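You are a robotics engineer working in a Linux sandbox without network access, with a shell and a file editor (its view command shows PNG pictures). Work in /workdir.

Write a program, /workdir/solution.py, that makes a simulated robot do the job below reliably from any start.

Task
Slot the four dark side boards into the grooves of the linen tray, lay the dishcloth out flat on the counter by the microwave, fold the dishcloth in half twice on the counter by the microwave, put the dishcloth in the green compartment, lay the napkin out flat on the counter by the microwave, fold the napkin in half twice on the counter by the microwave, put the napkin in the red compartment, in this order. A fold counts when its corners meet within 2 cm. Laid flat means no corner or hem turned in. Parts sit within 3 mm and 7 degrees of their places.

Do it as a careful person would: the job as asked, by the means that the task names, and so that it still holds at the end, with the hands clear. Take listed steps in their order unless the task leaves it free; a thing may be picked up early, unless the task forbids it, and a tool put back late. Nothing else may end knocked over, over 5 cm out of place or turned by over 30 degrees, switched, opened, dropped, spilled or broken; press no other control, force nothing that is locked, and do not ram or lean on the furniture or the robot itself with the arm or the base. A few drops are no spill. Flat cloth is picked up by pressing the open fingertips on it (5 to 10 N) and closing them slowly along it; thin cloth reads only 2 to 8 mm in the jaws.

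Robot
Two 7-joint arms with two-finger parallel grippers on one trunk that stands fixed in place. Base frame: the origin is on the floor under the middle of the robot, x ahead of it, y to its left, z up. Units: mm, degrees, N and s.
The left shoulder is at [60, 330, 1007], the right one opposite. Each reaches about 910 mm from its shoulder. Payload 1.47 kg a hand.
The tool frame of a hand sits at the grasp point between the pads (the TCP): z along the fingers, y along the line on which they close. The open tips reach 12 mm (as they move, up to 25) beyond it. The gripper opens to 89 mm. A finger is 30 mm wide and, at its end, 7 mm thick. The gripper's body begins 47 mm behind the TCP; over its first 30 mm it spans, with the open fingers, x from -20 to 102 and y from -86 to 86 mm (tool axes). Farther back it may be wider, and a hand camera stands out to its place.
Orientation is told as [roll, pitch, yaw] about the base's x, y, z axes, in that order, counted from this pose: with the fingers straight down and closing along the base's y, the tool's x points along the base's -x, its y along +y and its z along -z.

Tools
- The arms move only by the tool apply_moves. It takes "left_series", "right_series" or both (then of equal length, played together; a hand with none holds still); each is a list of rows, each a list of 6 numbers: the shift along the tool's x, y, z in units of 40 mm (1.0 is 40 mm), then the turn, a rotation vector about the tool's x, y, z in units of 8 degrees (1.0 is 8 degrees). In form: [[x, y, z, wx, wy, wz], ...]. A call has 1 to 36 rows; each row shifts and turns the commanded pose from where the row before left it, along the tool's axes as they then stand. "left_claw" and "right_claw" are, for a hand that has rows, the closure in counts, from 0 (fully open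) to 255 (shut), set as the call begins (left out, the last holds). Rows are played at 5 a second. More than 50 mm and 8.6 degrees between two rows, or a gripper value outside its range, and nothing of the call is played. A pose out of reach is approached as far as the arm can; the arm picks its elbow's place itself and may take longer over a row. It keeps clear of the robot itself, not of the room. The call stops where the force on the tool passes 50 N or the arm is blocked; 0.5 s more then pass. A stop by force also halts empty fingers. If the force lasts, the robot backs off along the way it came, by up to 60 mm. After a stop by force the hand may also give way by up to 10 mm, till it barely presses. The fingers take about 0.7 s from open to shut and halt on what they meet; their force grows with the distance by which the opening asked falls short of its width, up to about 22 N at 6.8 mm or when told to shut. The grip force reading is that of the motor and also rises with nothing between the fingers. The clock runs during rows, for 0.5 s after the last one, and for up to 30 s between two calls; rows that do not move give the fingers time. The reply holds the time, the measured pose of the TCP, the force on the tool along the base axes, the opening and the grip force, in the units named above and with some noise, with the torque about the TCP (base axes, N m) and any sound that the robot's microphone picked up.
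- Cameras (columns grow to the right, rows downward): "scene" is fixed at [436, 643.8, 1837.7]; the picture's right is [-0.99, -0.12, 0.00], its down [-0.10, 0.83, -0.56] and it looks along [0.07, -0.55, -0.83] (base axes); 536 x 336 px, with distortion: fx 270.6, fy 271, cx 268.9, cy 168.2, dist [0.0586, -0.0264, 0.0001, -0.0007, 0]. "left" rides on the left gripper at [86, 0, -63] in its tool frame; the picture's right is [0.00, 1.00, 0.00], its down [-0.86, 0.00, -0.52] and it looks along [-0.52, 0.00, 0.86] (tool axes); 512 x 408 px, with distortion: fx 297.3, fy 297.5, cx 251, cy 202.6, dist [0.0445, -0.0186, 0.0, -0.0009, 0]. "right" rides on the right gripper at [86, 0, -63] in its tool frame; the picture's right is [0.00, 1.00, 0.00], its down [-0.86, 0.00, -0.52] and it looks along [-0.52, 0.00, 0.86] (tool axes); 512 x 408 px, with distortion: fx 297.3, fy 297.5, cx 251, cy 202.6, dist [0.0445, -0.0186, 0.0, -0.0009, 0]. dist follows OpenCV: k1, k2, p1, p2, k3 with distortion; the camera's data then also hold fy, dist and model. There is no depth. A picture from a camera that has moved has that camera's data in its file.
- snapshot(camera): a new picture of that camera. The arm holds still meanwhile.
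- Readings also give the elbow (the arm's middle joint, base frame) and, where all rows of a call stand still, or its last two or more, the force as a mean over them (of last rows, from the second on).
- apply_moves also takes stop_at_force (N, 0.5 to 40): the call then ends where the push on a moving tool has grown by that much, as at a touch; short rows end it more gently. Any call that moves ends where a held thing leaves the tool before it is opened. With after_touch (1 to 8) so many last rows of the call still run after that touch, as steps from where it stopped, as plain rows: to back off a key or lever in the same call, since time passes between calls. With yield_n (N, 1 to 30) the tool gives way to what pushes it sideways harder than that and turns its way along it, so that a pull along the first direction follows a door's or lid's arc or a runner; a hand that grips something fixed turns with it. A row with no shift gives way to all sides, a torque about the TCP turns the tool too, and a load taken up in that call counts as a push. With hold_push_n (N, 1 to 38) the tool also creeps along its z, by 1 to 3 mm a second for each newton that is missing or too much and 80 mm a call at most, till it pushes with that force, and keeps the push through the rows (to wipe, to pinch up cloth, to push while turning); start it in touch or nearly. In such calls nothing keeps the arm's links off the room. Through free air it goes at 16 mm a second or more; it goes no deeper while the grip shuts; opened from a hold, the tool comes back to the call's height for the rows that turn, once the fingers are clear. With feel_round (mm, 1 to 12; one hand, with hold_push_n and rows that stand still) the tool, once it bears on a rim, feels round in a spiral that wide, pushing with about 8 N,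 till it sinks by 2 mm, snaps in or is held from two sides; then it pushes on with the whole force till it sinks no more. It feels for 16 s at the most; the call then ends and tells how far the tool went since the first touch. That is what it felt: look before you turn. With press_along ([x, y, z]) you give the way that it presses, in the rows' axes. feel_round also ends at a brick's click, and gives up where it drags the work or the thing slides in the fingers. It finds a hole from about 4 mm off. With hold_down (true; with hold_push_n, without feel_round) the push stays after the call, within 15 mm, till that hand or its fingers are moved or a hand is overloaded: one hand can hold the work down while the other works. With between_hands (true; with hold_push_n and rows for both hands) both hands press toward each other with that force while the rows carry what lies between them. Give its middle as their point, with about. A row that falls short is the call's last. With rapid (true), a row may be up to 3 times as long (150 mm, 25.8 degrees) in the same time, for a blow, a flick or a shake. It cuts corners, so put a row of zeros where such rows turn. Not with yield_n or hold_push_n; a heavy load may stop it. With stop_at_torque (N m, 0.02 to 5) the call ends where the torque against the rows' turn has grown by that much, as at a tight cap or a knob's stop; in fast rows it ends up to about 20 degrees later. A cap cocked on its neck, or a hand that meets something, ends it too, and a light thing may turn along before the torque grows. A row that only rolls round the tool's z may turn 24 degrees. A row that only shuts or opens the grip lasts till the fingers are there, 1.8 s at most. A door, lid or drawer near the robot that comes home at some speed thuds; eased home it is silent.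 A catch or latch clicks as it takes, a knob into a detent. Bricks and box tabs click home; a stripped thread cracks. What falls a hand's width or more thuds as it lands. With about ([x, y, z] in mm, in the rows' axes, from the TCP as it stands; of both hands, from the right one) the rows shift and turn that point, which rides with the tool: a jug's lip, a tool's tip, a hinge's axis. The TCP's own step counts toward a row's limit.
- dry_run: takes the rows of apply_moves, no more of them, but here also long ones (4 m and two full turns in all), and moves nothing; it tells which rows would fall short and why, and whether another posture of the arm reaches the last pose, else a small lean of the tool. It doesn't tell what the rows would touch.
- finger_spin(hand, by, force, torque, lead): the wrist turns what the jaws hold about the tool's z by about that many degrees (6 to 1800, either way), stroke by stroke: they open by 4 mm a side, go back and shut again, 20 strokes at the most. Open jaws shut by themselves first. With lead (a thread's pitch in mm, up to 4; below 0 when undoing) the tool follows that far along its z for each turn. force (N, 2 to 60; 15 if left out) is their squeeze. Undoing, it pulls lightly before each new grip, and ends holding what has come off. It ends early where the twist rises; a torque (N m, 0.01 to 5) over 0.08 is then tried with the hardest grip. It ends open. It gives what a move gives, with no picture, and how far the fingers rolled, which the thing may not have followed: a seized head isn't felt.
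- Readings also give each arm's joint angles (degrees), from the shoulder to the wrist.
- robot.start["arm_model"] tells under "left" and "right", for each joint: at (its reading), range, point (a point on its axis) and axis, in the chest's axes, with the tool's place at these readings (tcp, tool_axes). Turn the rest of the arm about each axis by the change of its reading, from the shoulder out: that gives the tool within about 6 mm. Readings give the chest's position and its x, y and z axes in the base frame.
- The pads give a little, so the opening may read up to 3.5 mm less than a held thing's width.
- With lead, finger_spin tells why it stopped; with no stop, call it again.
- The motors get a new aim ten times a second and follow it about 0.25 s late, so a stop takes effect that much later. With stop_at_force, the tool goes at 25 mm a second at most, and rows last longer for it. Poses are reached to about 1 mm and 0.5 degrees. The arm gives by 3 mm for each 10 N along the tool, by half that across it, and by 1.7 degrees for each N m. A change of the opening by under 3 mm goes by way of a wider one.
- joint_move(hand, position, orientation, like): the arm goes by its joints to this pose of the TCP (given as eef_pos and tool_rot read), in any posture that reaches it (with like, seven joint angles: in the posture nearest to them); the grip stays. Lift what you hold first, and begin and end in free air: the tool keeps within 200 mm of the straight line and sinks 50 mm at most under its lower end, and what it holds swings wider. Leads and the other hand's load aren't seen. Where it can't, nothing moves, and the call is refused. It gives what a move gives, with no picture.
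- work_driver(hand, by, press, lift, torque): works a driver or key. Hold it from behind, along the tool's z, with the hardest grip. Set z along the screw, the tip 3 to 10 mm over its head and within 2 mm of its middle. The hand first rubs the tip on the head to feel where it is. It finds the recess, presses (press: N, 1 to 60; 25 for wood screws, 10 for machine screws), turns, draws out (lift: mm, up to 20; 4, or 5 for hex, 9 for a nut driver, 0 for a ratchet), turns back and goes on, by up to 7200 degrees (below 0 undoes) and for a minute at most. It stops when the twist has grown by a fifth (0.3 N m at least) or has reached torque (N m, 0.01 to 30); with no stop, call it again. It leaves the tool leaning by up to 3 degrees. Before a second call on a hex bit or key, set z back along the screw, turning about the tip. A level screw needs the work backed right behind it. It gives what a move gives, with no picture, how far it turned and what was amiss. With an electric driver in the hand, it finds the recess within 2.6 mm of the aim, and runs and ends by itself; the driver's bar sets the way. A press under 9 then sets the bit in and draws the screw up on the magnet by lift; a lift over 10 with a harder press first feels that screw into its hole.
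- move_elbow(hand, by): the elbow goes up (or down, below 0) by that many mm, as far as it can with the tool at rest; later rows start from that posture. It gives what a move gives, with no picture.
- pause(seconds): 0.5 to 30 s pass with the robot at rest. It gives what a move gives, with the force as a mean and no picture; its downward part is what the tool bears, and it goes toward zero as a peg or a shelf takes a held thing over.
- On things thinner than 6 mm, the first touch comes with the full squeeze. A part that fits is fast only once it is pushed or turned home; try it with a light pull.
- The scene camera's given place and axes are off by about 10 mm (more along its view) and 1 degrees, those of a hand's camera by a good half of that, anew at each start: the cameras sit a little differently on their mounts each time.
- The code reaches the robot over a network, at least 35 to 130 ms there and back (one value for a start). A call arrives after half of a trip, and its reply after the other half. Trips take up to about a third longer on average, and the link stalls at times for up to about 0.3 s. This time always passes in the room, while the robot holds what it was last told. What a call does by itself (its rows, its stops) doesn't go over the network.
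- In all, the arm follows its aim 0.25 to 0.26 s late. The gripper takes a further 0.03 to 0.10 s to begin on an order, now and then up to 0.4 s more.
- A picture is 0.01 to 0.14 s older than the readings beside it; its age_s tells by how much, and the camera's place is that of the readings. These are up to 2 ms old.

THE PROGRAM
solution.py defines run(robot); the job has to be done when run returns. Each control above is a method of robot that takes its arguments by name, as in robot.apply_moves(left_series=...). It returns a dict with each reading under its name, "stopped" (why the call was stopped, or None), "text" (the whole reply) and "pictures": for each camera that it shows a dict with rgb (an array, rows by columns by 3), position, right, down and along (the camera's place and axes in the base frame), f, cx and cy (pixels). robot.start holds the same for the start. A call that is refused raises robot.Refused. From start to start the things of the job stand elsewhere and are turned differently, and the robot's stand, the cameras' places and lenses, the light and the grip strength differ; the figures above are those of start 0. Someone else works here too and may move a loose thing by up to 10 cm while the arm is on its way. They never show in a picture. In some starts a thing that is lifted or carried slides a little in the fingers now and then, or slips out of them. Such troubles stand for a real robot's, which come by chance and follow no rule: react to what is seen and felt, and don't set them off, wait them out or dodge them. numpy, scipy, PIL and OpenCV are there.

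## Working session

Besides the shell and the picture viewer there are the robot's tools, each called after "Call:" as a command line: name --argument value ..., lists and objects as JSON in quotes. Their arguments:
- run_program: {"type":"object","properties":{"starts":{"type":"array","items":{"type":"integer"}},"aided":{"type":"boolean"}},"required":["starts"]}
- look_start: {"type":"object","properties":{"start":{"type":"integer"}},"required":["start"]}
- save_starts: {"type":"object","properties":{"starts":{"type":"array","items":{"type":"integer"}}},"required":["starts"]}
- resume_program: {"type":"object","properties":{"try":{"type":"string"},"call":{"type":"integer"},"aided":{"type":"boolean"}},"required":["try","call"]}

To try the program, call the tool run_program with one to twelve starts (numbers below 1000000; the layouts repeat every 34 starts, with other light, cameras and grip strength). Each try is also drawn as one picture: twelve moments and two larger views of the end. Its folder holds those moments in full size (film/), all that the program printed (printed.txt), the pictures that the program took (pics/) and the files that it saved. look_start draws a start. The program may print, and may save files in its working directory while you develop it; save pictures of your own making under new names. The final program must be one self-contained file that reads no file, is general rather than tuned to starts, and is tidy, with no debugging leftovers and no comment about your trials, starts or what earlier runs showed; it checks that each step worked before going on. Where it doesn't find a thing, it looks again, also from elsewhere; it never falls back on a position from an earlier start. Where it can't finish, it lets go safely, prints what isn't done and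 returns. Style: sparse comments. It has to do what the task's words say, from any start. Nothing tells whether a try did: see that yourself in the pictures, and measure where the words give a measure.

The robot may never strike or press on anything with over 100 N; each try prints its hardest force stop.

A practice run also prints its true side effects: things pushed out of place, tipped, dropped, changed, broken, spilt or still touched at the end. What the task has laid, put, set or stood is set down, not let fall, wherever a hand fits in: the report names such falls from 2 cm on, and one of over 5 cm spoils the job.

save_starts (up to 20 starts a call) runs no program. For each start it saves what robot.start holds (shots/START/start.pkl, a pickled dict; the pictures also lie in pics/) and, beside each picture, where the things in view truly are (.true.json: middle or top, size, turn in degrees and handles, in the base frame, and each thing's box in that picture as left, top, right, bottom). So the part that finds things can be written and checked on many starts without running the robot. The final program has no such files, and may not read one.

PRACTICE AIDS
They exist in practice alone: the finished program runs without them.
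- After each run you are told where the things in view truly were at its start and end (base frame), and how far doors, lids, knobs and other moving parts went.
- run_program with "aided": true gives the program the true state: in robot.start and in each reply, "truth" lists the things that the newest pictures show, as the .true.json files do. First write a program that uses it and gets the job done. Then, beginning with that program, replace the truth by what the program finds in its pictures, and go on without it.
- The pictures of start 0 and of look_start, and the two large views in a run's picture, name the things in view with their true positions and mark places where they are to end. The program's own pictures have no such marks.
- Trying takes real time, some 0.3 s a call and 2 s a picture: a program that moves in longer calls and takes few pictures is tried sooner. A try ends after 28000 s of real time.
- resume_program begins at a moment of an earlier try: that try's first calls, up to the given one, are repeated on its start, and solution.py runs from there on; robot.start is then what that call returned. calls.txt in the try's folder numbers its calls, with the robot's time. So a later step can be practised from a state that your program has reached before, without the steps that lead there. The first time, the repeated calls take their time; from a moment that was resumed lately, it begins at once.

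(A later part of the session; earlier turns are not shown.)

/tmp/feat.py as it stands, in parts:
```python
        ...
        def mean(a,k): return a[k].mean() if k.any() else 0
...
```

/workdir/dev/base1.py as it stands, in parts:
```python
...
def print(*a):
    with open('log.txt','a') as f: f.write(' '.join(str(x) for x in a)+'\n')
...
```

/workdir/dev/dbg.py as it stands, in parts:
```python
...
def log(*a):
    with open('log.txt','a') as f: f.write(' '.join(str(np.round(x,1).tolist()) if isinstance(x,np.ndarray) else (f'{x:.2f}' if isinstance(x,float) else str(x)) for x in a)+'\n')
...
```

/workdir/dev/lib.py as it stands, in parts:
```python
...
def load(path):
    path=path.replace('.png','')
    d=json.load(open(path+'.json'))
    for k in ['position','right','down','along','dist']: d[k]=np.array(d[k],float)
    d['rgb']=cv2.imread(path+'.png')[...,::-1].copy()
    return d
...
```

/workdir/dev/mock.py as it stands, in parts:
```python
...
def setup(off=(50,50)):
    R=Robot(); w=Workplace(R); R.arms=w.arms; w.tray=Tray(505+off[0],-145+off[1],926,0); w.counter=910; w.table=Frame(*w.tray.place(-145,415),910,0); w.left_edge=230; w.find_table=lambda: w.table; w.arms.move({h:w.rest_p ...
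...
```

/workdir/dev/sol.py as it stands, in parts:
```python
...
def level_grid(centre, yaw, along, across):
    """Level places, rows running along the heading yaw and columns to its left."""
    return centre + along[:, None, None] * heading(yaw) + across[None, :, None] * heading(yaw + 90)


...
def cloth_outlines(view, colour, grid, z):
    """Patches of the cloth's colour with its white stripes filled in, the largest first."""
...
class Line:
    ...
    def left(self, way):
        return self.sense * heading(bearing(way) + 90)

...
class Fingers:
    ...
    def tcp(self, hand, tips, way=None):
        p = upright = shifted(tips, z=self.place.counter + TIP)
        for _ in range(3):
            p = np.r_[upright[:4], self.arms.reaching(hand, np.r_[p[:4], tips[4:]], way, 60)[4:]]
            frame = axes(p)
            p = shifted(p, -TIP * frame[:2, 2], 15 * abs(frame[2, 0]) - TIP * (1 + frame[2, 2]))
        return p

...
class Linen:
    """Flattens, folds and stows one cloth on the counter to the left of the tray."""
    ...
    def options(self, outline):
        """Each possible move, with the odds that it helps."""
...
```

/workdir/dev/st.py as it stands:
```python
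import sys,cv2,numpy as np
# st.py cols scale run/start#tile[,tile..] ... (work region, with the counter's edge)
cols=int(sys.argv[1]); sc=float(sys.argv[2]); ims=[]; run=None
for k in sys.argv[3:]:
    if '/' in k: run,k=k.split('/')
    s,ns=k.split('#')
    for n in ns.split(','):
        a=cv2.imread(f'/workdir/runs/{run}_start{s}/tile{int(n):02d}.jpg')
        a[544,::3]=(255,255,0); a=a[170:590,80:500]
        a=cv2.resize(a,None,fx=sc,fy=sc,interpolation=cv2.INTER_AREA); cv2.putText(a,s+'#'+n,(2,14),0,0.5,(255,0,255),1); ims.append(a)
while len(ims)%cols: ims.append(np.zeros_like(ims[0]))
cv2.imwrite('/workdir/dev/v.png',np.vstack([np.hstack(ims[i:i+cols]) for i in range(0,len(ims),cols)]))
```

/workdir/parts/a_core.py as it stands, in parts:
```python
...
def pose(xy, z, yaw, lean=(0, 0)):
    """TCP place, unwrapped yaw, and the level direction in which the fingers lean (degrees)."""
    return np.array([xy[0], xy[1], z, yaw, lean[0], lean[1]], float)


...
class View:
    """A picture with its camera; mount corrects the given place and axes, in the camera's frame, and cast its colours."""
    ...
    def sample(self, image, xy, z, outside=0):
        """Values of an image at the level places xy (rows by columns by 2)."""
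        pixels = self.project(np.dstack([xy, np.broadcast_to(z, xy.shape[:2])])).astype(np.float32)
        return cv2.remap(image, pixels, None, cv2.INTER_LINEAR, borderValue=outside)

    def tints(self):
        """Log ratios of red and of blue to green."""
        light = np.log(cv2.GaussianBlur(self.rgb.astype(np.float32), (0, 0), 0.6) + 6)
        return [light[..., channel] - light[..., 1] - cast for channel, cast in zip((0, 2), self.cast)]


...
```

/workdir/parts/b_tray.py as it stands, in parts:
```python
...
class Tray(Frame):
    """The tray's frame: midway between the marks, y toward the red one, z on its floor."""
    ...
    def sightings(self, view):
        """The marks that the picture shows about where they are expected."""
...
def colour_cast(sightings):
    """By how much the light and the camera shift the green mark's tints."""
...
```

```bash
cd /workdir && grep -A14 'see#12 ' runs/064_start105/log.txt | cut -c1-200;  grep -A11 'see#19 ' runs/064_start114/log.txt | cut -c1-200; grep -A6 'see#12 ' runs/064_start122/log.txt | cut -c1-200; grep -A2 'see#11 ' runs/064_start123/log.txt | cut -c1-200; python3 dev/st.py 4 0.7 064/105#12,13,14,15 064/114#19,20,21 064/122#13
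```

```text
see#12 t 440.70 9104 [[836, 419, 911], [801, 338, 913], [846, 374, 911], [826, 527, 911]] 0.20 988 
  do drag 0.46 [[804.0, 341.0], -1.0, -1.0]
shut l t 450.60 rt 1276 [795.5, 367.2, 938.1, 206.9, 11.6, 8.5] F [-0.6, -0.6, 8.4] w 0.00 4.10 q [9, 52, -20, 50, 8, 68, 22]
MISHAP the pinch came up empty
see#13 t 461.20 8752 [[831, 429, 911], [773, 365, 911], [851, 376, 911], [828, 548, 911]] 0.21 983 
  do drag 0.28 [[776.0, 371.0], -1.0, -1.0]
shut l t 471.50 rt 1329 [775.5, 398.5, 937.4, 192.5, 8.2, 2.9] F [1.5, -1.1, 7.8] w 0.20 2.10 q [4, 51, -19, 51, 14, 72, 2]
MISHAP the pinch came up empty
see#14 t 480.30 9988 [[829, 445, 911], [759, 407, 913], [849, 378, 911], [839, 554, 906]] 0.22 974 
  do drag 0.11 [[771.0, 406.0], -1.0, -1.0]
shut l t 490.80 rt 1390 [769.6, 431.2, 937.3, 197.4, 6.8, 4.2] F [-0.3, -1.1, 6.9] w 1.70 12.20 q [1, 52, -18, 49, 12, 74, 6]
see#15 t 499.10 8497 [[538, 230, 911], [470, 188, 914], [571, 147, 911], [555, 341, 911]] 0.24 968 
  do drag 0.24 [[445.0, 273.0], -1.0, 1.0]
shut l t 509.10 rt 1465 [460.1, 245.7, 937.6, 185.4, 0.7, -2.3] F [0.0, 1.9, 9.8] w 7.70 22.20 q [26, -11, -15, 134, -1, 56, 17]
see#16 t 516.90 10392 [[513, 341, 911], [450, 396, 914], [484, 268, 911], [626, 389, 911]] 0.23 968 
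see#19 t 637.10 15115 [[836, 419, 911], [801, 338, 913], [846, 374, 911], [826, 527, 911]] 0.20 988 
  do drag 0.57 [[803.0, 340.0], -1.0, -1.0]
shut l t 647.30 rt 1862 [794.2, 364.1, 938.0, 208.3, 12.4, 7.8] F [1.9, -0.5, 8.0] w 0.00 0.10 q [9, 50, -20, 53, 8, 65, 24]
MISHAP the pinch came up empty
see#20 t 657.90 15654 [[830, 425, 911], [768, 368, 914], [851, 373, 911], [827, 531, 911]] 0.20 982 
  do drag 0.23 [[779.0, 369.0], -1.0, -1.0]
shut l t 668.90 rt 1965 [775.1, 394.2, 936.9, 202.2, 7.7, 5.4] F [0.5, -1.4, 7.4] w 0.90 1.90 q [6, 51, -21, 51, 12, 72, 13]
MISHAP the pinch came up empty
see#21 t 677.90 17782 [[826, 436, 911], [758, 384, 914], [851, 369, 911], [828, 546, 911]] 0.22 974 
  do drag 0.39 [[763.0, 384.0], -1.0, -1.0]
shut l t 688.10 rt 2062 [764.4, 410.8, 936.0, 194.4, 5.0, 2.4] F [-0.1, -2.7, 7.3] w 2.00 8.50 q [2, 52, -18, 47, 12, 77, 4]
see#22 t 696.40 22072 [[599, 274, 911], [440, 220, 912], [685, 226, 911], [606, 395, 911]] 0.29 959 
see#12 t 417.10 15698 [[836, 419, 911], [801, 338, 913], [846, 374, 911], [826, 527, 911]] 0.20 988 
  do drag 0.59 [[803.0, 342.0], -1.0, -1.0]
shut l t 426.90 rt 1170 [792.2, 364.6, 937.6, 209.0, 12.3, 7.6] F [0.8, -2.4, 8.9] w 0.00 0.60 q [10, 50, -21, 54, 10, 65, 24]
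MISHAP the pinch came up empty
see#13 t 436.00 16839 [[830, 425, 911], [768, 360, 911], [851, 373, 911], [826, 545, 911]] 0.21 981 
  do drag 0.38 [[769.0, 365.0], -1.0, -1.0]
shut l t 444.90 rt 1219 [771.6, 392.7, 936.4, 191.3, 6.9, 3.0] F [-0.2, -1.8, 7.3] w 2.90 19.50 q [5, 51, -20, 50, 14, 74, 1]
see#11 t 422.30 15470 [[786, 369, 911], [751, 288, 913], [796, 324, 911], [776, 477, 911]] 0.20 988 
  do drag 0.59 [[752.0, 290.0], -1.0, -1.0]
shut l t 432.40 rt 1231 [746.3, 318.4, 936.2, 209.2, 2.2, 3.4] F [1.0, -0.4, 7.7] w 2.30 4.30 q [7, 48, -10, 54, 4, 77, 29]
```

View /workdir/dev/v.png

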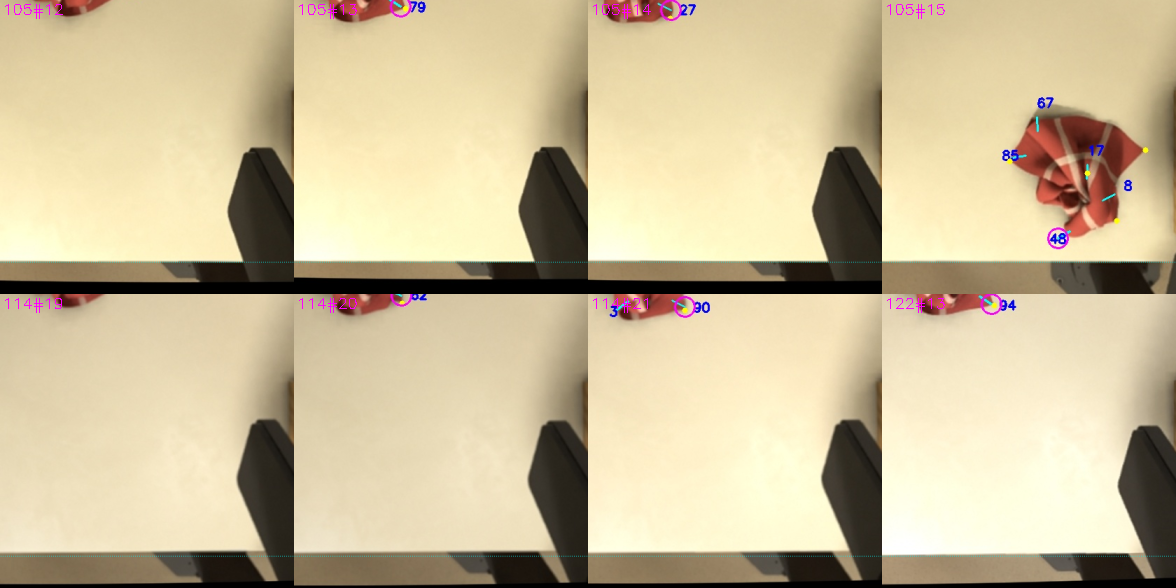

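```bash
cd /workdir && cat dev/st.py; python3 - <<'E'
import cv2,numpy as np
F=['105/tile12','114/tile19','114/tile20','114/tile21','123/tile11']
ims=[cv2.resize(cv2.imread('runs/064_start'+f+'.jpg')[20:260,30:310],None,fx=1.1,fy=1.1) for f in F]
cv2.imwrite('dev/v.png',np.hstack(ims))
E
cat > /tmp/c4.py <<'E'
import sys; sys.path.insert(0,'/workdir/dev'); from colour import *
S.log=lambda *a:0
for d in sorted(glob.glob('/workdir/runs/064_start*')):
    m,T=pickle.load(open(d+'/cal.pkl','rb')); tr=S.Tray(*T['xy'],T['z'],T['yaw'])
    V=[S.View(load(p),m['left']) for p in sorted(glob.glob(d+'/pics/*left.png'))[1:7]]; cast=S.colour_cast(sum([tr.sightings(v) for v in V],[])); out=[]; seen=set()
    for f in sorted(glob.glob(d+'/k*.pkl')):
        k=pickle.load(open(f,'rb'))
        if k['kind']=='see' and k['colour'] not in seen:
            seen.add(k['colour']); v=S.View(k['picture'],k['mount'],cast); g=S.level_grid(np.array(k['truth']['centre'][:2]),0,np.arange(-60.,60),np.arange(-100.,100)); r,b=[v.sample(x,g,925) for x in v.tints()]
            G=S.level_grid(k['tray']['xy'],0,np.arange(-75.,545),np.arange(-255.,285))
            sel=r>0.6 if k['colour']=='red' else r<-0.25
            out+=[k['colour'],np.percentile(r[sel],(50,)).round(2),np.percentile(b[sel],(2,50,98)).round(2),int(S.cloth_outlines(v,k['colour'],G,912)[0].area)]
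    print(d[-3:],np.round(cast,2),*out)
E
python3 /tmp/c4.py
```

```text
import sys,cv2,numpy as np
# st.py cols scale run/start#tile[,tile..] ... (work region, with the counter's edge)
cols=int(sys.argv[1]); sc=float(sys.argv[2]); ims=[]; run=None
for k in sys.argv[3:]:
    if '/' in k: run,k=k.split('/')
    s,ns=k.split('#')
    for n in ns.split(','):
        a=cv2.imread(f'/workdir/runs/{run}_start{s}/tile{int(n):02d}.jpg')
        a[544,::3]=(255,255,0); a=a[170:590,80:500]
        a=cv2.resize(a,None,fx=sc,fy=sc,interpolation=cv2.INTER_AREA); cv2.putText(a,s+'#'+n,(2,14),0,0.5,(255,0,255),1); ims.append(a)
while len(ims)%cols: ims.append(np.zeros_like(ims[0]))
cv2.imwrite('/workdir/dev/v.png',np.vstack([np.hstack(ims[i:i+cols]) for i in range(0,len(ims),cols)]))
102 [-0.01 -0.01] green [-0.36] [-0.52 -0.42 -0.37] 19192 red [0.84] [-0.24 -0.15 -0.12] 15757
105 [ 0.01 -0.09] green [-0.38] [-0.53 -0.42 -0.36] 19192 red [0.82] [-0.26 -0.16 -0.12] 15452
107 [ 0.02 -0.04] green [-0.37] [-0.51 -0.42 -0.36] 18838 red [0.81] [-0.23 -0.16 -0.12] 15586
111 [-0.03  0.01] green [-0.36] [-0.52 -0.42 -0.36] 18983 red [0.84] [-0.22 -0.15 -0.11] 15984
114 [ 0.03 -0.02] green [-0.4] [-0.51 -0.42 -0.34] 19010 red [0.79] [-0.24 -0.17 -0.13] 15176
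116 [-0.02 -0.01] green [-0.36] [-0.53 -0.44 -0.39] 18629 red [0.84] [-0.23 -0.15 -0.12] 15642
118 [-0. -0.] green [-0.36] [-0.5  -0.42 -0.36] 18631 red [0.83] [-0.22 -0.15 -0.12] 15522
122 [-0.    0.01] green [-0.38] [-0.49 -0.42 -0.35] 19264 red [0.8] [-0.22 -0.16 -0.13] 15712
123 [-0.01 -0.02] green [-0.37] [-0.51 -0.42 -0.36] 18907 red [0.83] [-0.23 -0.15 -0.12] 15631
129 [-0.06  0.04] green [-0.36] [-0.49 -0.42 -0.36] 18371 red [0.84] [-0.2  -0.14 -0.11] 15570
132 [-0.03  0.01] green [-0.36] [-0.49 -0.42 -0.36] 18453 red [0.83] [-0.21 -0.15 -0.12] 15652
135 [0.03 0.02] green [-0.41] [-0.51 -0.43 -0.34] 19044 red [0.78] [-0.24 -0.17 -0.14] 15305
```

View /workdir/dev/v.png

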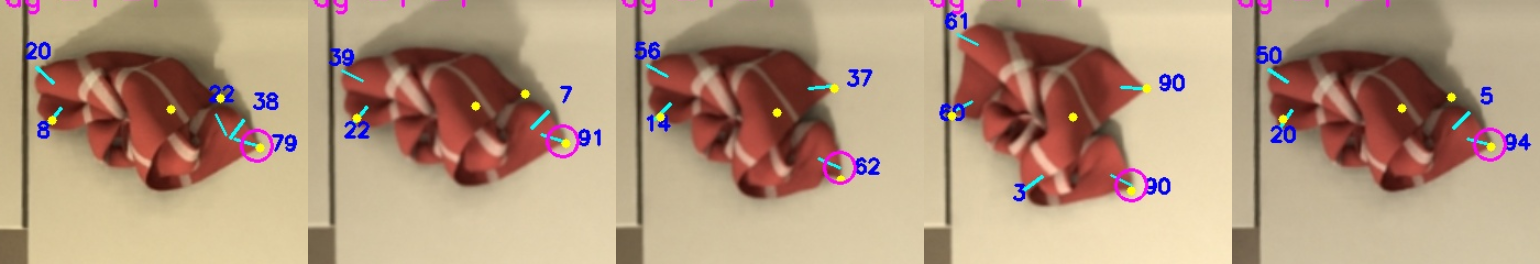

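```bash
cd /workdir && python3 dev/st.py 6 0.6 064/102#2,3 111#2,3 116#2,3 118#2,3 129#2,3 105#2,3 114#2,4 123#2,3 135#2,3; grep -A22 'see#2 ' runs/064_start114/log.txt | cut -c1-215
```

```text
see#2 t 174.80 45099 [[677, 372, 913], [702, 203, 911], [579, 306, 929], [454, 456, 911]] 0.59 949 
  do spread 0.34 [[454.0, 454.0], [687.0, 376.0]]
  do spread 0.25 [[454.0, 454.0], [701.0, 320.0]]
SHORT [675.0, 302.0, 932.0, -124.0, 32.0, 48.0] r t 180.20 rt 297 [675.7, 304.0, 948.3, -123.5, 32.1, 48.3] F [-0.3, -0.6, 0.9] w 43.40 0.10 q [38, 68, 17, 45, 5, 12, -24]
STOP 181.50 stopped in row 1 (right hand): the arm was blocked (forearm on something outside); the commanded pose is now the measured one
SHORT [680.0, 302.0, 945.0, -124.0, 34.0, 49.0] r t 184.20 rt 314 [682.3, 301.7, 961.7, -123.7, 34.9, 50.2] F [0.4, -0.3, -0.1] w 43.40 0.00 q [38, 67, 18, 46, 5, 9, -26]
STOP 186.40 stopped in row 1 (right hand): the arm was blocked (forearm on something outside); the commanded pose is now the measured one
SHORT [671.0, 311.0, 952.0, -124.0, 36.0, 51.0] r t 193.10 rt 374 [676.4, 307.3, 966.9, -123.8, 36.6, 51.6] F [0.7, -0.2, -0.5] w 0.10 20.20 q [38, 67, 18, 48, 5, 5, -25]
shut l t 193.10 rt 374 [482.2, 441.3, 935.8, 258.2, 3.2, -0.0] F [-1.1, 0.7, 6.3] w 3.60 5.20 q [-11, -6, -4, 130, 0, 53, 63]
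shut r t 193.10 rt 374 [676.4, 307.3, 966.9, -123.8, 36.6, 51.6] F [0.7, -0.2, -0.5] w 0.10 20.20 q [38, 67, 18, 48, 5, 5, -25]
MISHAP the pinch came up empty
SHORT [676.0, 307.0, 1077.0, -124.0, 41.0, 56.0] r t 196.70 rt 395 [672.0, 312.8, 1061.8, -123.7, 39.7, 55.0] F [-0.8, 0.9, 0.7] w 70.50 0.00 q [39, 61, 16, 46, 5, 8, -22]
SHORT [460.0, -390.0, 1177.0, -180.0, 0.0, 0.0] r t 199.50 rt 399 [704.8, 259.0, 1104.4, -125.9, 39.5, 54.0] F [-0.6, 0.4, -0.4] w 70.50 0.10 q [42, 82, 20, -3, 0, 37, -22]
STOP 199.50 the right hand fell short
SHORT [585.0, 319.0, 1290.0, 180.0, 22.0, 0.0] l t 200.90 rt 401 [461.6, 448.8, 1110.9, 247.2, 5.4, -0.2] F [-0.1, -0.4, 0.5] w 88.80 0.00 q [-10, -15, -6, 110, 0, 80, 51]
SHORT [460.0, -390.0, 1177.0, -180.0, 0.0, 0.0] r t 200.90 rt 401 [704.9, 258.0, 1104.5, -126.0, 39.6, 54.0] F [-1.0, -0.5, 0.1] w 88.90 0.00 q [42, 82, 20, -4, 0, 37, -22]
STOP 200.90 the left hand fell short
see#3 t 200.90 46080 [[671, 382, 913], [702, 204, 911], [580, 307, 926], [476, 467, 912]] 0.60 946 
  do spread 0.37 [[676.0, 378.0], [537.0, 196.0]]
SHORT [672.0, 364.0, 960.0, 202.0, 0.0, 0.0] l t 202.70 rt 405 [496.0, 434.0, 1100.1, 239.3, 4.7, -0.3] F [-0.7, -0.9, -0.5] w 44.10 0.10 q [-8, -10, -5, 106, 1, 78, 46]
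SHORT [535.0, 209.0, 963.0, -199.0, 20.0, -5.0] r t 202.70 rt 405 [704.4, 258.5, 1104.2, -126.9, 39.3, 53.4] F [-0.1, -1.0, 0.5] w 44.00 0.00 q [42, 82, 20, -4, 0, 37, -21]
STOP 202.70 the left hand fell short
MISHAP the left hand fell short
```

View /workdir/dev/v.png

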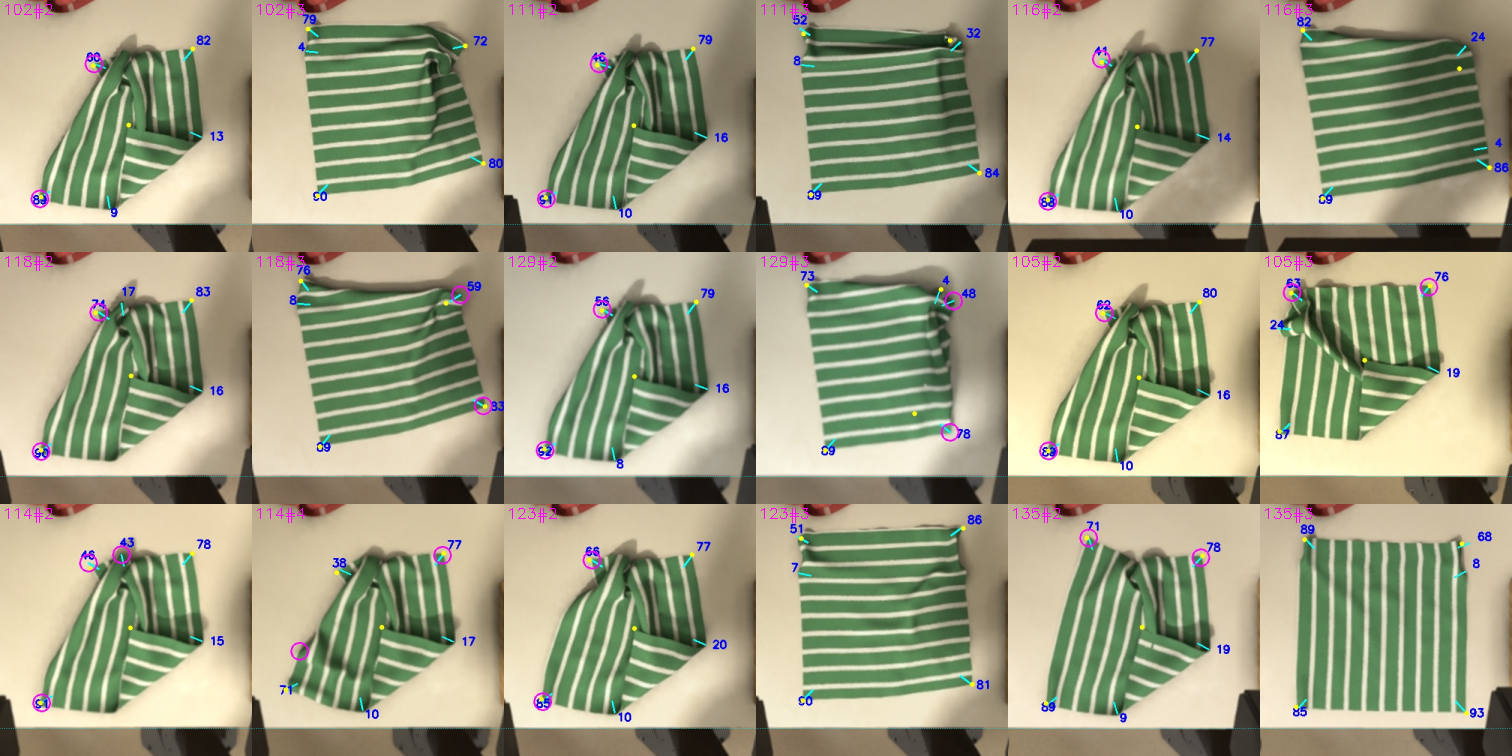

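```bash
cd /workdir && cat > dev/spr.py <<'E'
import glob,re,ast,numpy as np
out=[]
for d in sorted(glob.glob('/workdir/runs/0*_start*')):
    if d[14:17]<'051': continue
    try: L=open(d+'/log.txt').read().split('\n')
    except: continue
    I=[i for i,l in enumerate(L) if l.startswith('see#') and ']]' in l]
    for a,b in zip(I,I[1:]):
        seg=L[a:b]; do=[x for x in seg if x.startswith('  do')]
        if not do or 'spread' not in do[-1]: continue
        r=[x for x in seg if x.startswith('shut r')]; t=[x for x in seg if x.startswith('  taut')]
        if not r: continue
        P=np.array(ast.literal_eval(re.search(r'\[\[.*\]\]',do[-1]).group())); K=np.array(ast.literal_eval(re.search(r'\[\[.*\]\]',L[a]).group()))
        D=np.linalg.norm(P[:,None]-K[:,:2],axis=2); i=D.argmin(1)
        p=np.array(ast.literal_eval(re.search(r'\[.*?\]',r[0]).group()))
        out.append(dict(name=d[14:].replace('start','')+L[a].split()[0][3:],good=D.min(1).max()<15 and (i[0]-i[1])%2==1,lean=int(np.linalg.norm(p[4:])),before=float(L[a].split(']]')[1].split()[0]),after=float(L[b].split(']]')[1].split()[0]),taut=t and t[0].split()[1][:3],D=D,short=any('SHORT' in x for x in seg)))
if __name__=='__main__':
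  for lo in range(0,61,6):
    print(lo,sorted(int(100*o['after']) for o in out if o['good'] and lo<=o['lean']<lo+6),sum(o['short'] for o in out if lo<=o['lean']<lo+6))
E
python3 dev/spr.py
```

```text
Traceback (most recent call last):
  File "/workdir/dev/spr.py", line 13, in <module>
    P=np.array(ast.literal_eval(re.search(r'\[\[.*\]\]',do[-1]).group())); K=np.array(ast.literal_eval(re.search(r'\[\[.*\]\]',L[a]).group()))
                                ^^^^^^^^^^^^^^^^^^^^^^^^^^^^^^^^^^^^^
AttributeError: 'NoneType' object has no attribute 'group'
```

```bash
cd /workdir && sed -i "s/if not r: continue/if not r: continue\n        do[-1]='[['+'], ['.join(re.findall(r'\\\\[(-?[0-9.]+, -?[0-9.]+)\\\\]',do[-1])[:2])+']]'/" dev/spr.py; python3 dev/spr.py
```

```text
0 [38, 65, 76, 81, 88, 88, 89, 91, 91, 91, 91, 92, 92, 92, 92, 92, 92, 93, 93, 93, 93, 93, 93, 94, 94, 94, 94, 94, 94, 94, 94, 94, 94, 94, 94, 95, 95, 95, 95, 95, 95, 95, 95, 96, 96, 96, 96, 96, 96, 96, 96, 96, 96, 96, 96, 96, 96, 96, 96, 97, 97, 97, 97, 97, 97, 97, 97, 97, 97, 97, 97, 97, 97, 97, 98, 98, 98, 98, 98, 98, 98, 98, 99, 99, 99, 99, 100, 100] 2
6 [76, 93, 96, 97, 97, 98] 0
12 [97] 0
18 [67, 73, 77, 95, 96, 96, 96, 96, 96, 97, 99, 99] 0
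24 [62, 65, 67, 67, 73, 95, 97] 0
30 [72, 95, 96] 1
36 [67, 75, 86, 95, 97] 0
42 [68, 68, 74, 74, 74, 76, 89, 91, 94, 95, 97, 99] 0
48 [23, 31, 68, 69, 76, 80, 86, 89, 94, 96] 0
54 [64, 69, 78, 83, 99] 0
60 [87] 1
```

```bash
cd /workdir && cat > dev/plan.py <<'E'
import sys,glob,pickle,numpy as np,re
sys.path.insert(0,'/workdir/dev'); import mock; from mock import *
def state(run,s,tile):
    for f in sorted(glob.glob(f'/workdir/runs/{run}_start{s}/k*.pkl')):
        k=pickle.load(open(f,'rb'))
        if k['kind']=='see' and k['tile']==tile: return k
if __name__=='__main__':
  for a in sys.argv[1:]:
    if '/' in a: run,a=a.split('/')
    s,ts=a.split('#')
    for t in ts.split(','):
        k=state(run,s,int(t)); T=k['tray']; R,w=setup(T['xy']-[360,270]); c=Linen(w,k['colour'])
        o=cloth_outlines(View(k['picture'],k['mount']),k['colour'],c.grid,T['z']+2)[0]; c.areas=[o.area/290**2]
        lean=lambda q:int(np.linalg.norm(c.fingers.tcp('right',pose(q.xy,0,-180))[4:]))
        print(s,t,round(c.areas[0],2),*[(round(float(x),2),f.__name__,*[(q.xy-T['xy']).astype(int).tolist() if hasattr(q,'xy') else int(q) for q in det],*([lean(det[1])] if f==c.spread else [])) for x,f,det in sorted(c.options(o),key=lambda q:-q[0])[:4]])
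E
python3 dev/plan.py 064/102#2 111#2 116#2 118#2 129#2 105#2,3 114#2 123#2 135#2 122#2,3 132#2 107#2; python3 - <<'E'
import sys; sys.path.insert(0,'/workdir/dev'); from spr import out
print([(o['name'],o['lean'],int(100*o['before']),int(100*o['after'])) for o in sorted(out,key=lambda o:o['lean']) if o['good'] and o['lean']>23])
E
```

```text
102 2 0.54 (0.42, 'spread', [43, 137], [267, 47], 39) (0.31, 'drag', [267, 47], 1, 1) (0.08, 'drag', [146, -131], -1, -1) (0.05, 'spread', [287, -4], [146, -131], 0)
111 2 0.54 (0.38, 'spread', [42, 134], [267, 46], 39) (0.27, 'drag', [267, 46], 1, 1) (0.06, 'drag', [42, 134], -1, 1) (0.06, 'drag', [27, 18], -1, 1)
116 2 0.54 (0.32, 'spread', [39, 137], [276, 48], 23) (0.21, 'drag', [276, 48], 1, 1) (0.07, 'spread', [276, 48], [143, -130], 0) (0.06, 'spread', [39, 137], [284, 2], 17)
118 2 0.54 (0.53, 'spread', [42, 135], [273, 39], 38) (0.36, 'drag', [273, 39], 1, 1) (0.09, 'spread', [42, 135], [288, 0], 33) (0.09, 'spread', [273, 39], [142, -132], 0)
129 2 0.55 (0.35, 'spread', [43, 136], [278, 42], 41) (0.25, 'drag', [278, 42], 1, 1) (0.09, 'drag', [146, -133], -1, -1) (0.08, 'spread', [278, 42], [146, -133], 0)
105 2 0.55 (0.42, 'spread', [41, 136], [273, 44], 60) (0.3, 'drag', [273, 44], 1, 1) (0.27, 'spread', [127, 109], [289, -111], 31) (0.09, 'spread', [273, 44], [137, -130], 5)
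105 3 0.65 (0.51, 'spread', [306, 150], [316, -77], 45) (0.3, 'spread', [247, 174], [316, -77], 45) (0.12, 'drag', [247, 174], -1, 1) (0.12, 'drag', [174, -93], -1, -1)
114 2 0.54 (0.37, 'spread', [43, 134], [276, 55], 60) (0.24, 'spread', [43, 134], [290, 1], 60) (0.24, 'drag', [276, 55], 1, 1) (0.22, 'drag', [290, 1], 1, 1)
123 2 0.59 (0.56, 'spread', [45, 139], [280, 57], 44) (0.27, 'drag', [280, 57], 1, 1) (0.11, 'spread', [280, 57], [140, -130], 0) (0.06, 'drag', [26, 20], -1, -1)
135 2 0.66 (0.5, 'spread', [317, 70], [285, -116], 30) (0.21, 'drag', [317, 70], 1, 1) (0.09, 'spread', [317, 70], [130, -128], 5) (0.07, 'spread', [285, -30], [130, -128], 5)
122 2 0.64 (0.67, 'spread', [41, 139], [313, 54], 60) (0.15, 'drag', [313, 54], 1, 1) (0.1, 'spread', [313, 54], [137, -130], 5) (0.06, 'drag', [24, 17], -1, -1)
122 3 0.72 (0.67, 'spread', [307, 140], [292, -110], 33) (0.08, 'drag', [29, 21], -1, -1) (0.06, 'drag', [155, -121], -1, -1) (0.04, 'spread', [292, -110], [117, -82], 10)
132 2 0.63 (0.24, 'drag', [316, 66], 1, 1) (0.1, 'spread', [316, 66], [140, -127], 0) (0.05, 'drag', [24, 19], -1, -1) (0.05, 'drag', [140, -127], -1, -1)
107 2 0.63 (0.5, 'spread', [315, 63], [286, -111], 14) (0.26, 'drag', [315, 63], 1, 1) (0.22, 'drag', [21, 10], -1, -1) (0.09, 'spread', [315, 63], [138, -131], 0)
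[('054_15#15', 25, 28, 67), ('052_34#14', 26, 27, 62), ('051_39#3', 27, 28, 65), ('054_22#6', 27, 84, 97), ('056_72#15', 27, 28, 73), ('063_22#6', 28, 76, 95), ('051_34#3', 29, 27, 67), ('064_102#13', 30, 39, 95), ('054_37#15', 31, 38, 96), ('064_129#17', 33, 28, 72), ('053_39#4', 37, 38, 95), ('063_7#6', 37, 73, 75), ('064_116#2', 38, 59, 86), ('052_35#2', 39, 59, 67), ('064_122#14', 39, 28, 97), ('051_7#4', 42, 24, 68), ('056_71#20', 42, 25, 76), ('064_114#22', 43, 28, 94), ('064_129#2', 44, 59, 74), ('064_135#2', 44, 71, 97), ('052_67#14', 45, 28, 68), ('056_101#2', 45, 72, 95), ('063_56#5', 45, 42, 74), ('064_111#2', 46, 59, 89), ('064_122#3', 46, 78, 99), ('064_135#12', 46, 28, 74), ('053_7#5', 47, 34, 91), ('056_89#2', 48, 59, 76), ('054_34#2', 49, 63, 96), ('054_56#2', 49, 59, 69), ('064_102#2', 49, 59, 86), ('064_105#24', 49, 38, 31), ('051_37#4', 52, 30, 68), ('064_118#2', 52, 59, 80), ('056_76#29', 53, 25, 23), ('064_105#3', 53, 70, 89), ('064_123#2', 53, 64, 94), ('051_67#5', 58, 41, 69), ('052_67#3', 58, 68, 78), ('063_35#2', 58, 59, 99), ('063_39#2', 58, 59, 64), ('056_72#2', 59, 59, 83), ('054_39#2', 62, 59, 87), ('056_76#4', 69, 78, 97)]
```

```bash
cd /workdir && cat > dev/lay.py <<'E'
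import sys,glob,re,ast,numpy as np
K=lambda l:np.array(ast.literal_eval(re.search(r'\[\[.*?\]\]',l).group()))
A=[]
for d in sorted(sum([glob.glob(f'/workdir/runs/{r}_start*') for r in sys.argv[1:]],[])):
    L=open(d+'/log.txt').read().split('\n'); strip=pack=None; n=0
    for l in L:
        if l.startswith('see#') and 'GAP2' in l: strip=K(l); pack=None
        elif l.startswith('see#') and 'GAP4' in l and pack is None: pack=K(l)
        elif l.startswith('  w slid') and pack is not None and '[[' in l[:14]: slid=K(l)
        elif l.startswith('final'):
            f=K(l); o=np.argsort(strip[:,0]); top,low=o[:2],o[2:]
            g=lambda k:int(np.linalg.norm(k[:,None]-k,axis=2).max())
            r=lambda k:k[top].mean(0)-k[low].mean(0)
            print(d[14:].replace('start',''),n,'pack',g(pack),r(pack),'slid',g(slid),r(slid),'final',g(f),r(f),'z',f[top,2]-926,f[low,2]-926,l.split()[3:5]); A.append([n,*r(pack),*r(slid),*r(f)]); n+=1
A=np.array(A)
for n in(0,1): print(A[A[:,0]==n].mean(0).round(1),A[A[:,0]==n].std(0).round(1))
E
python3 dev/lay.py 063 064; python3 dev/fin.py 064
```

```text
063_15 0 pack 15 [ 2.5  2.5 14. ] slid 20 [-5.  3. 18.] final 11 [4. 2. 9.] z [10 11] [2 1] ['[-10.0,', '3.0]']
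063_2 0 pack 21 [ 3.5 -8.  17.5] slid 23 [-3.5 -7.  20. ] final 15 [ 4.  -7.  11.5] z [13 13] [2 1] ['[-12.0,', '6.0]']
063_22 0 pack 8 [0.  2.  6.5] slid 13 [-2.5  2.  11.5] final 10 [2.  2.5 8. ] z [12 10] [3 3] ['[-7.0,', '5.0]']
063_26 0 pack 15 [ 4. -3. 12.] slid 22 [-2.  -2.5 17.5] final 11 [ 1.5 -5.   8.5] z [10 11] [3 1] ['[-9.0,', '2.0]']
063_34 0 pack 9 [-2.   0.5  4.5] slid 7 [-1.5  1.   3.5] final 7 [1.  0.5 3.5] z [12 10] [ 5 10] ['[-1.0,', '0.0]']
063_35 0 pack 12 [-7.  -5.5  1.5] slid 11 [-7.  -5.5  1. ] final 9 [-4.5 -5.   3.5] z [4 7] [3 1] ['[-6.0,', '1.0]']
063_48 0 pack 10 [-1.5  3.5  4.5] slid 10 [-2.   3.5  4. ] final 10 [1.5 3.5 5. ] z [14 12] [ 6 10] ['[-8.0,', '-1.0]']
063_67 0 pack 10 [2.  5.5 5. ] slid 11 [3.  5.  5.5] final 13 [5.5 4.5 8. ] z [14 13] [4 7] ['[-11.0,', '-2.0]']
064_102 0 pack 11 [ 3.  -0.5  6. ] slid 15 [ 0.5 -0.5 11. ] final 13 [ 6.  -1.5  6. ] z [ 6 10] [3 1] ['[-8.0,', '2.0]']
064_102 1 pack 18 [ 6.  0. 12.] slid 23 [ 1.   0.5 16. ] final 22 [13.5  1.5  8.5] z [ 8 16] [1 6] ['[-6.0,', '3.0]']
064_105 0 pack 9 [0.  4.5 3.5] slid 10 [0.5 4.  4.5] final 14 [4.  4.  7.5] z [13 12] [4 6] ['[-10.0,', '2.0]']
064_107 0 pack 9 [2. 2. 2.] slid 9 [2.5 2.  4. ] final 9 [4.5 2.5 1.5] z [11 10] [ 8 10] ['[-2.0,', '0.0]']
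064_107 1 pack 14 [3.5 6.  4. ] slid 17 [2. 7. 7.] final 18 [10.5  6.5  4.5] z [ 4 10] [2 3] ['[-11.0,', '1.0]']
064_111 0 pack 9 [5.  3.5 0. ] slid 10 [6. 4. 3.] final 9 [7. 4. 1.] z [13 11] [10 12] ['[-7.0,', '3.0]']
064_111 1 pack 6 [1.  0.5 3. ] slid 9 [0. 1. 5.] final 9 [5.  0.5 3.5] z [3 6] [1 1] ['[-14.0,', '5.0]']
064_114 0 pack 16 [ 1.  -3.  14.5] slid 17 [-4.  -4.  15.5] final 16 [ 2.5 -5.5 13. ] z [14 15] [1 2] ['[-4.0,', '6.0]']
064_116 0 pack 8 [-1.   1.5  6. ] slid 11 [-4.   1.5  9.5] final 9 [2.5 0.5 5. ] z [6 7] [1 2] ['[-12.0,', '5.0]']
064_118 0 pack 9 [-3.5 -2.5  6. ] slid 15 [-9.5 -2.  10. ] final 8 [ 0.5 -1.   6. ] z [8 7] [1 2] ['[-13.0,', '6.0]']
064_118 1 pack 11 [0.  3.5 4.5] slid 12 [-1.5  3.5  4.5] final 15 [9.5 3.5 4. ] z [4 6] [1 1] ['[-8.0,', '0.0]']
064_122 0 pack 7 [0.  1.5 3.5] slid 7 [-0.5  1.   3. ] final 7 [1.5 1.  4. ] z [13 11] [ 6 10] ['[-5.0,', '0.0]']
064_122 1 pack 13 [0.5 4.  9. ] slid 17 [-1.5  4.5 12.5] final 17 [ 6.5  5.5 10. ] z [ 7 15] [1 1] ['[-5.0,', '1.0]']
064_123 0 pack 13 [6.5 1.5 7. ] slid 16 [ 4.5  1.5 11.5] final 15 [9.  1.5 6.5] z [8 9] [3 1] ['[-6.0,', '3.0]']
064_123 1 pack 9 [2.5 6.  2. ] slid 12 [0.5 6.  6.5] final 12 [7.  6.5 2.5] z [6 2] [1 2] ['[-8.0,', '1.0]']
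064_129 0 pack 15 [-5.5  3.  12.5] slid 17 [-8.  -1.5 13.5] final 14 [-4.5 -2.  11.5] z [13 13] [1 2] ['[-13.0,', '5.0]']
064_132 0 pack 9 [1. 5. 6.] slid 13 [-0.5  5.  10.5] final 15 [7.  5.5 9.5] z [14 12] [3 4] ['[-4.0,', '1.0]']
064_132 1 pack 9 [5.  2.  3.5] slid 12 [3.  2.5 7. ] final 11 [9.5 2.5 2.5] z [2 6] [2 1] ['[-10.0,', '1.0]']
064_135 0 pack 16 [3.  9.  5.5] slid 17 [3.  8.5 6.5] final 19 [8.  9.  5.5] z [12  9] [5 5] ['[-10.0,', '-2.0]']
064_135 1 pack 8 [-0.5  5.5  2. ] slid 12 [-1.5  6.5  4.5] final 9 [3. 5. 2.] z [2 4] [1 1] ['[-9.0,', '4.0]']
[ 0.   0.6  1.2  6.9 -1.5  1.   9.2  3.2  0.7  6.7] [0.  3.3 3.9 4.6 4.  3.7 5.5 3.5 4.  3.2]
[1.  2.2 3.4 5.  0.2 3.9 7.9 8.1 3.9 4.7] [0.  2.2 2.2 3.4 1.6 2.3 3.9 3.1 2.1 2.8]
```

View /workdir/dev/v.png

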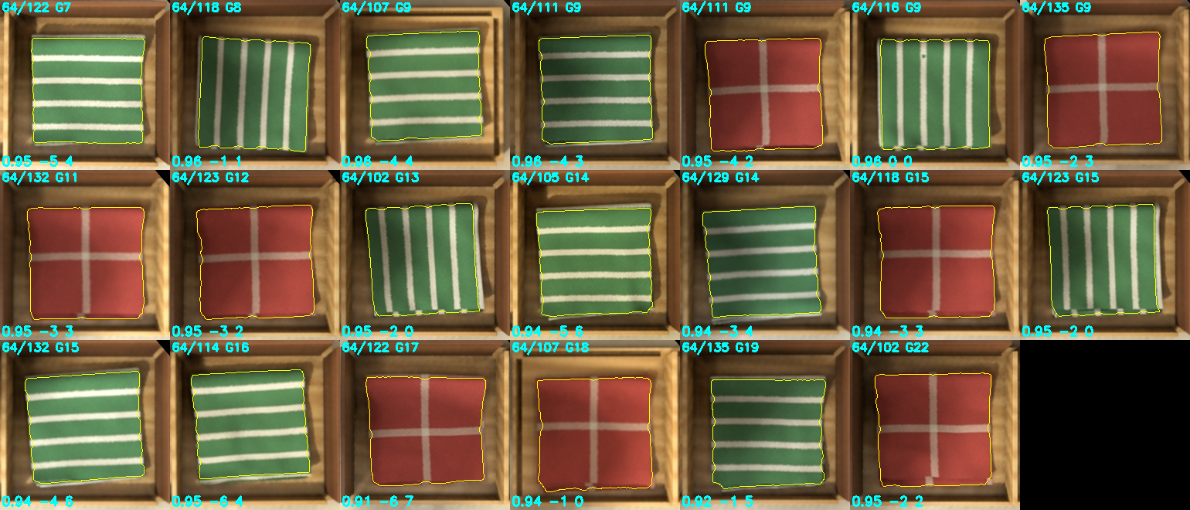

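```bash
cd /workdir && python3 dev/st.py 5 0.72 064/105#4,5,6 123#3,5 107#16 116#23 132#17 118#19 102#14,15 116#4,5,7,9; for a in 105:6 123:5 107:16 116:23 132:17 118:19 102:14; do grep -A2 "see#${a#*:} " runs/064_start${a%:*}/log.txt | cut -c1-150; done
```

```text
see#6 t 279.70 74281 [[730, 473, 919], [729, 194, 911], [443, 194, 911], [466, 475, 911]] 0.96 926 
  flat? 273 [268.0, 276.0] dent 11 [5, 5, 3, 3]
  ends [[602.2, 463.4], [584.4, 192.4]]
see#5 t 261.90 74993 [[708, 150, 911], [435, 115, 911], [413, 396, 911], [696, 407, 911]] 0.96 920 
  flat? 274 [272.0, 271.0] dent 5 [4, 8, 1, 3]
  ends [[555.7, 394.5], [572.5, 124.6]]
see#16 t 424.10 80815 [[357, 145, 911], [645, 169, 918], [628, 453, 911], [341, 428, 911]] 0.97 918 
  flat? 284 [281.0, 283.0] dent 8 [7, 2, 1, 5]
  ends [[482.0, 440.7], [500.9, 159.7]]
see#23 t 718.20 81455 [[365, 53, 911], [654, 82, 911], [631, 365, 911], [339, 340, 911]] 0.97 923 
  flat? 285 [283.0, 283.0] dent 7 [4, 1, 7, 5]
  ends [[482.0, 353.6], [510.1, 69.7]]
see#17 t 579.80 41652 [[330, 287, 916], [329, 283, 911], [623, 279, 912], [624, 287, 911]] 0.49 925 GAP2 6 8
  folded? [146.0, 299.0] 0.95
crease l t 589.10 rt 1740 [604.7, 137.7, 935.9, 179.9, 0.0, 0.3] F [-0.1, 1.0, 3.6] w 0.00 22.80 q [-1, 24, 25, 93, -11, 66, 27]
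see#19 t 614.00 81073 [[429, 94, 911], [713, 131, 914], [680, 419, 911], [392, 385, 911]] 0.97 917 
  flat? 285 [284.0, 284.0] dent 7 [4, 3, 3, 2]
  ends [[534.4, 399.0], [572.2, 117.0]]
see#14 t 511.00 80200 [[395, 432, 911], [387, 147, 924], [673, 136, 911], [664, 410, 912]] 0.95 924 
  flat? 283 [280.0, 272.0] dent 5 [-2, 10, 6, 17]
  do iron -9.71 [[377.0, 143.0], -90.0]
```

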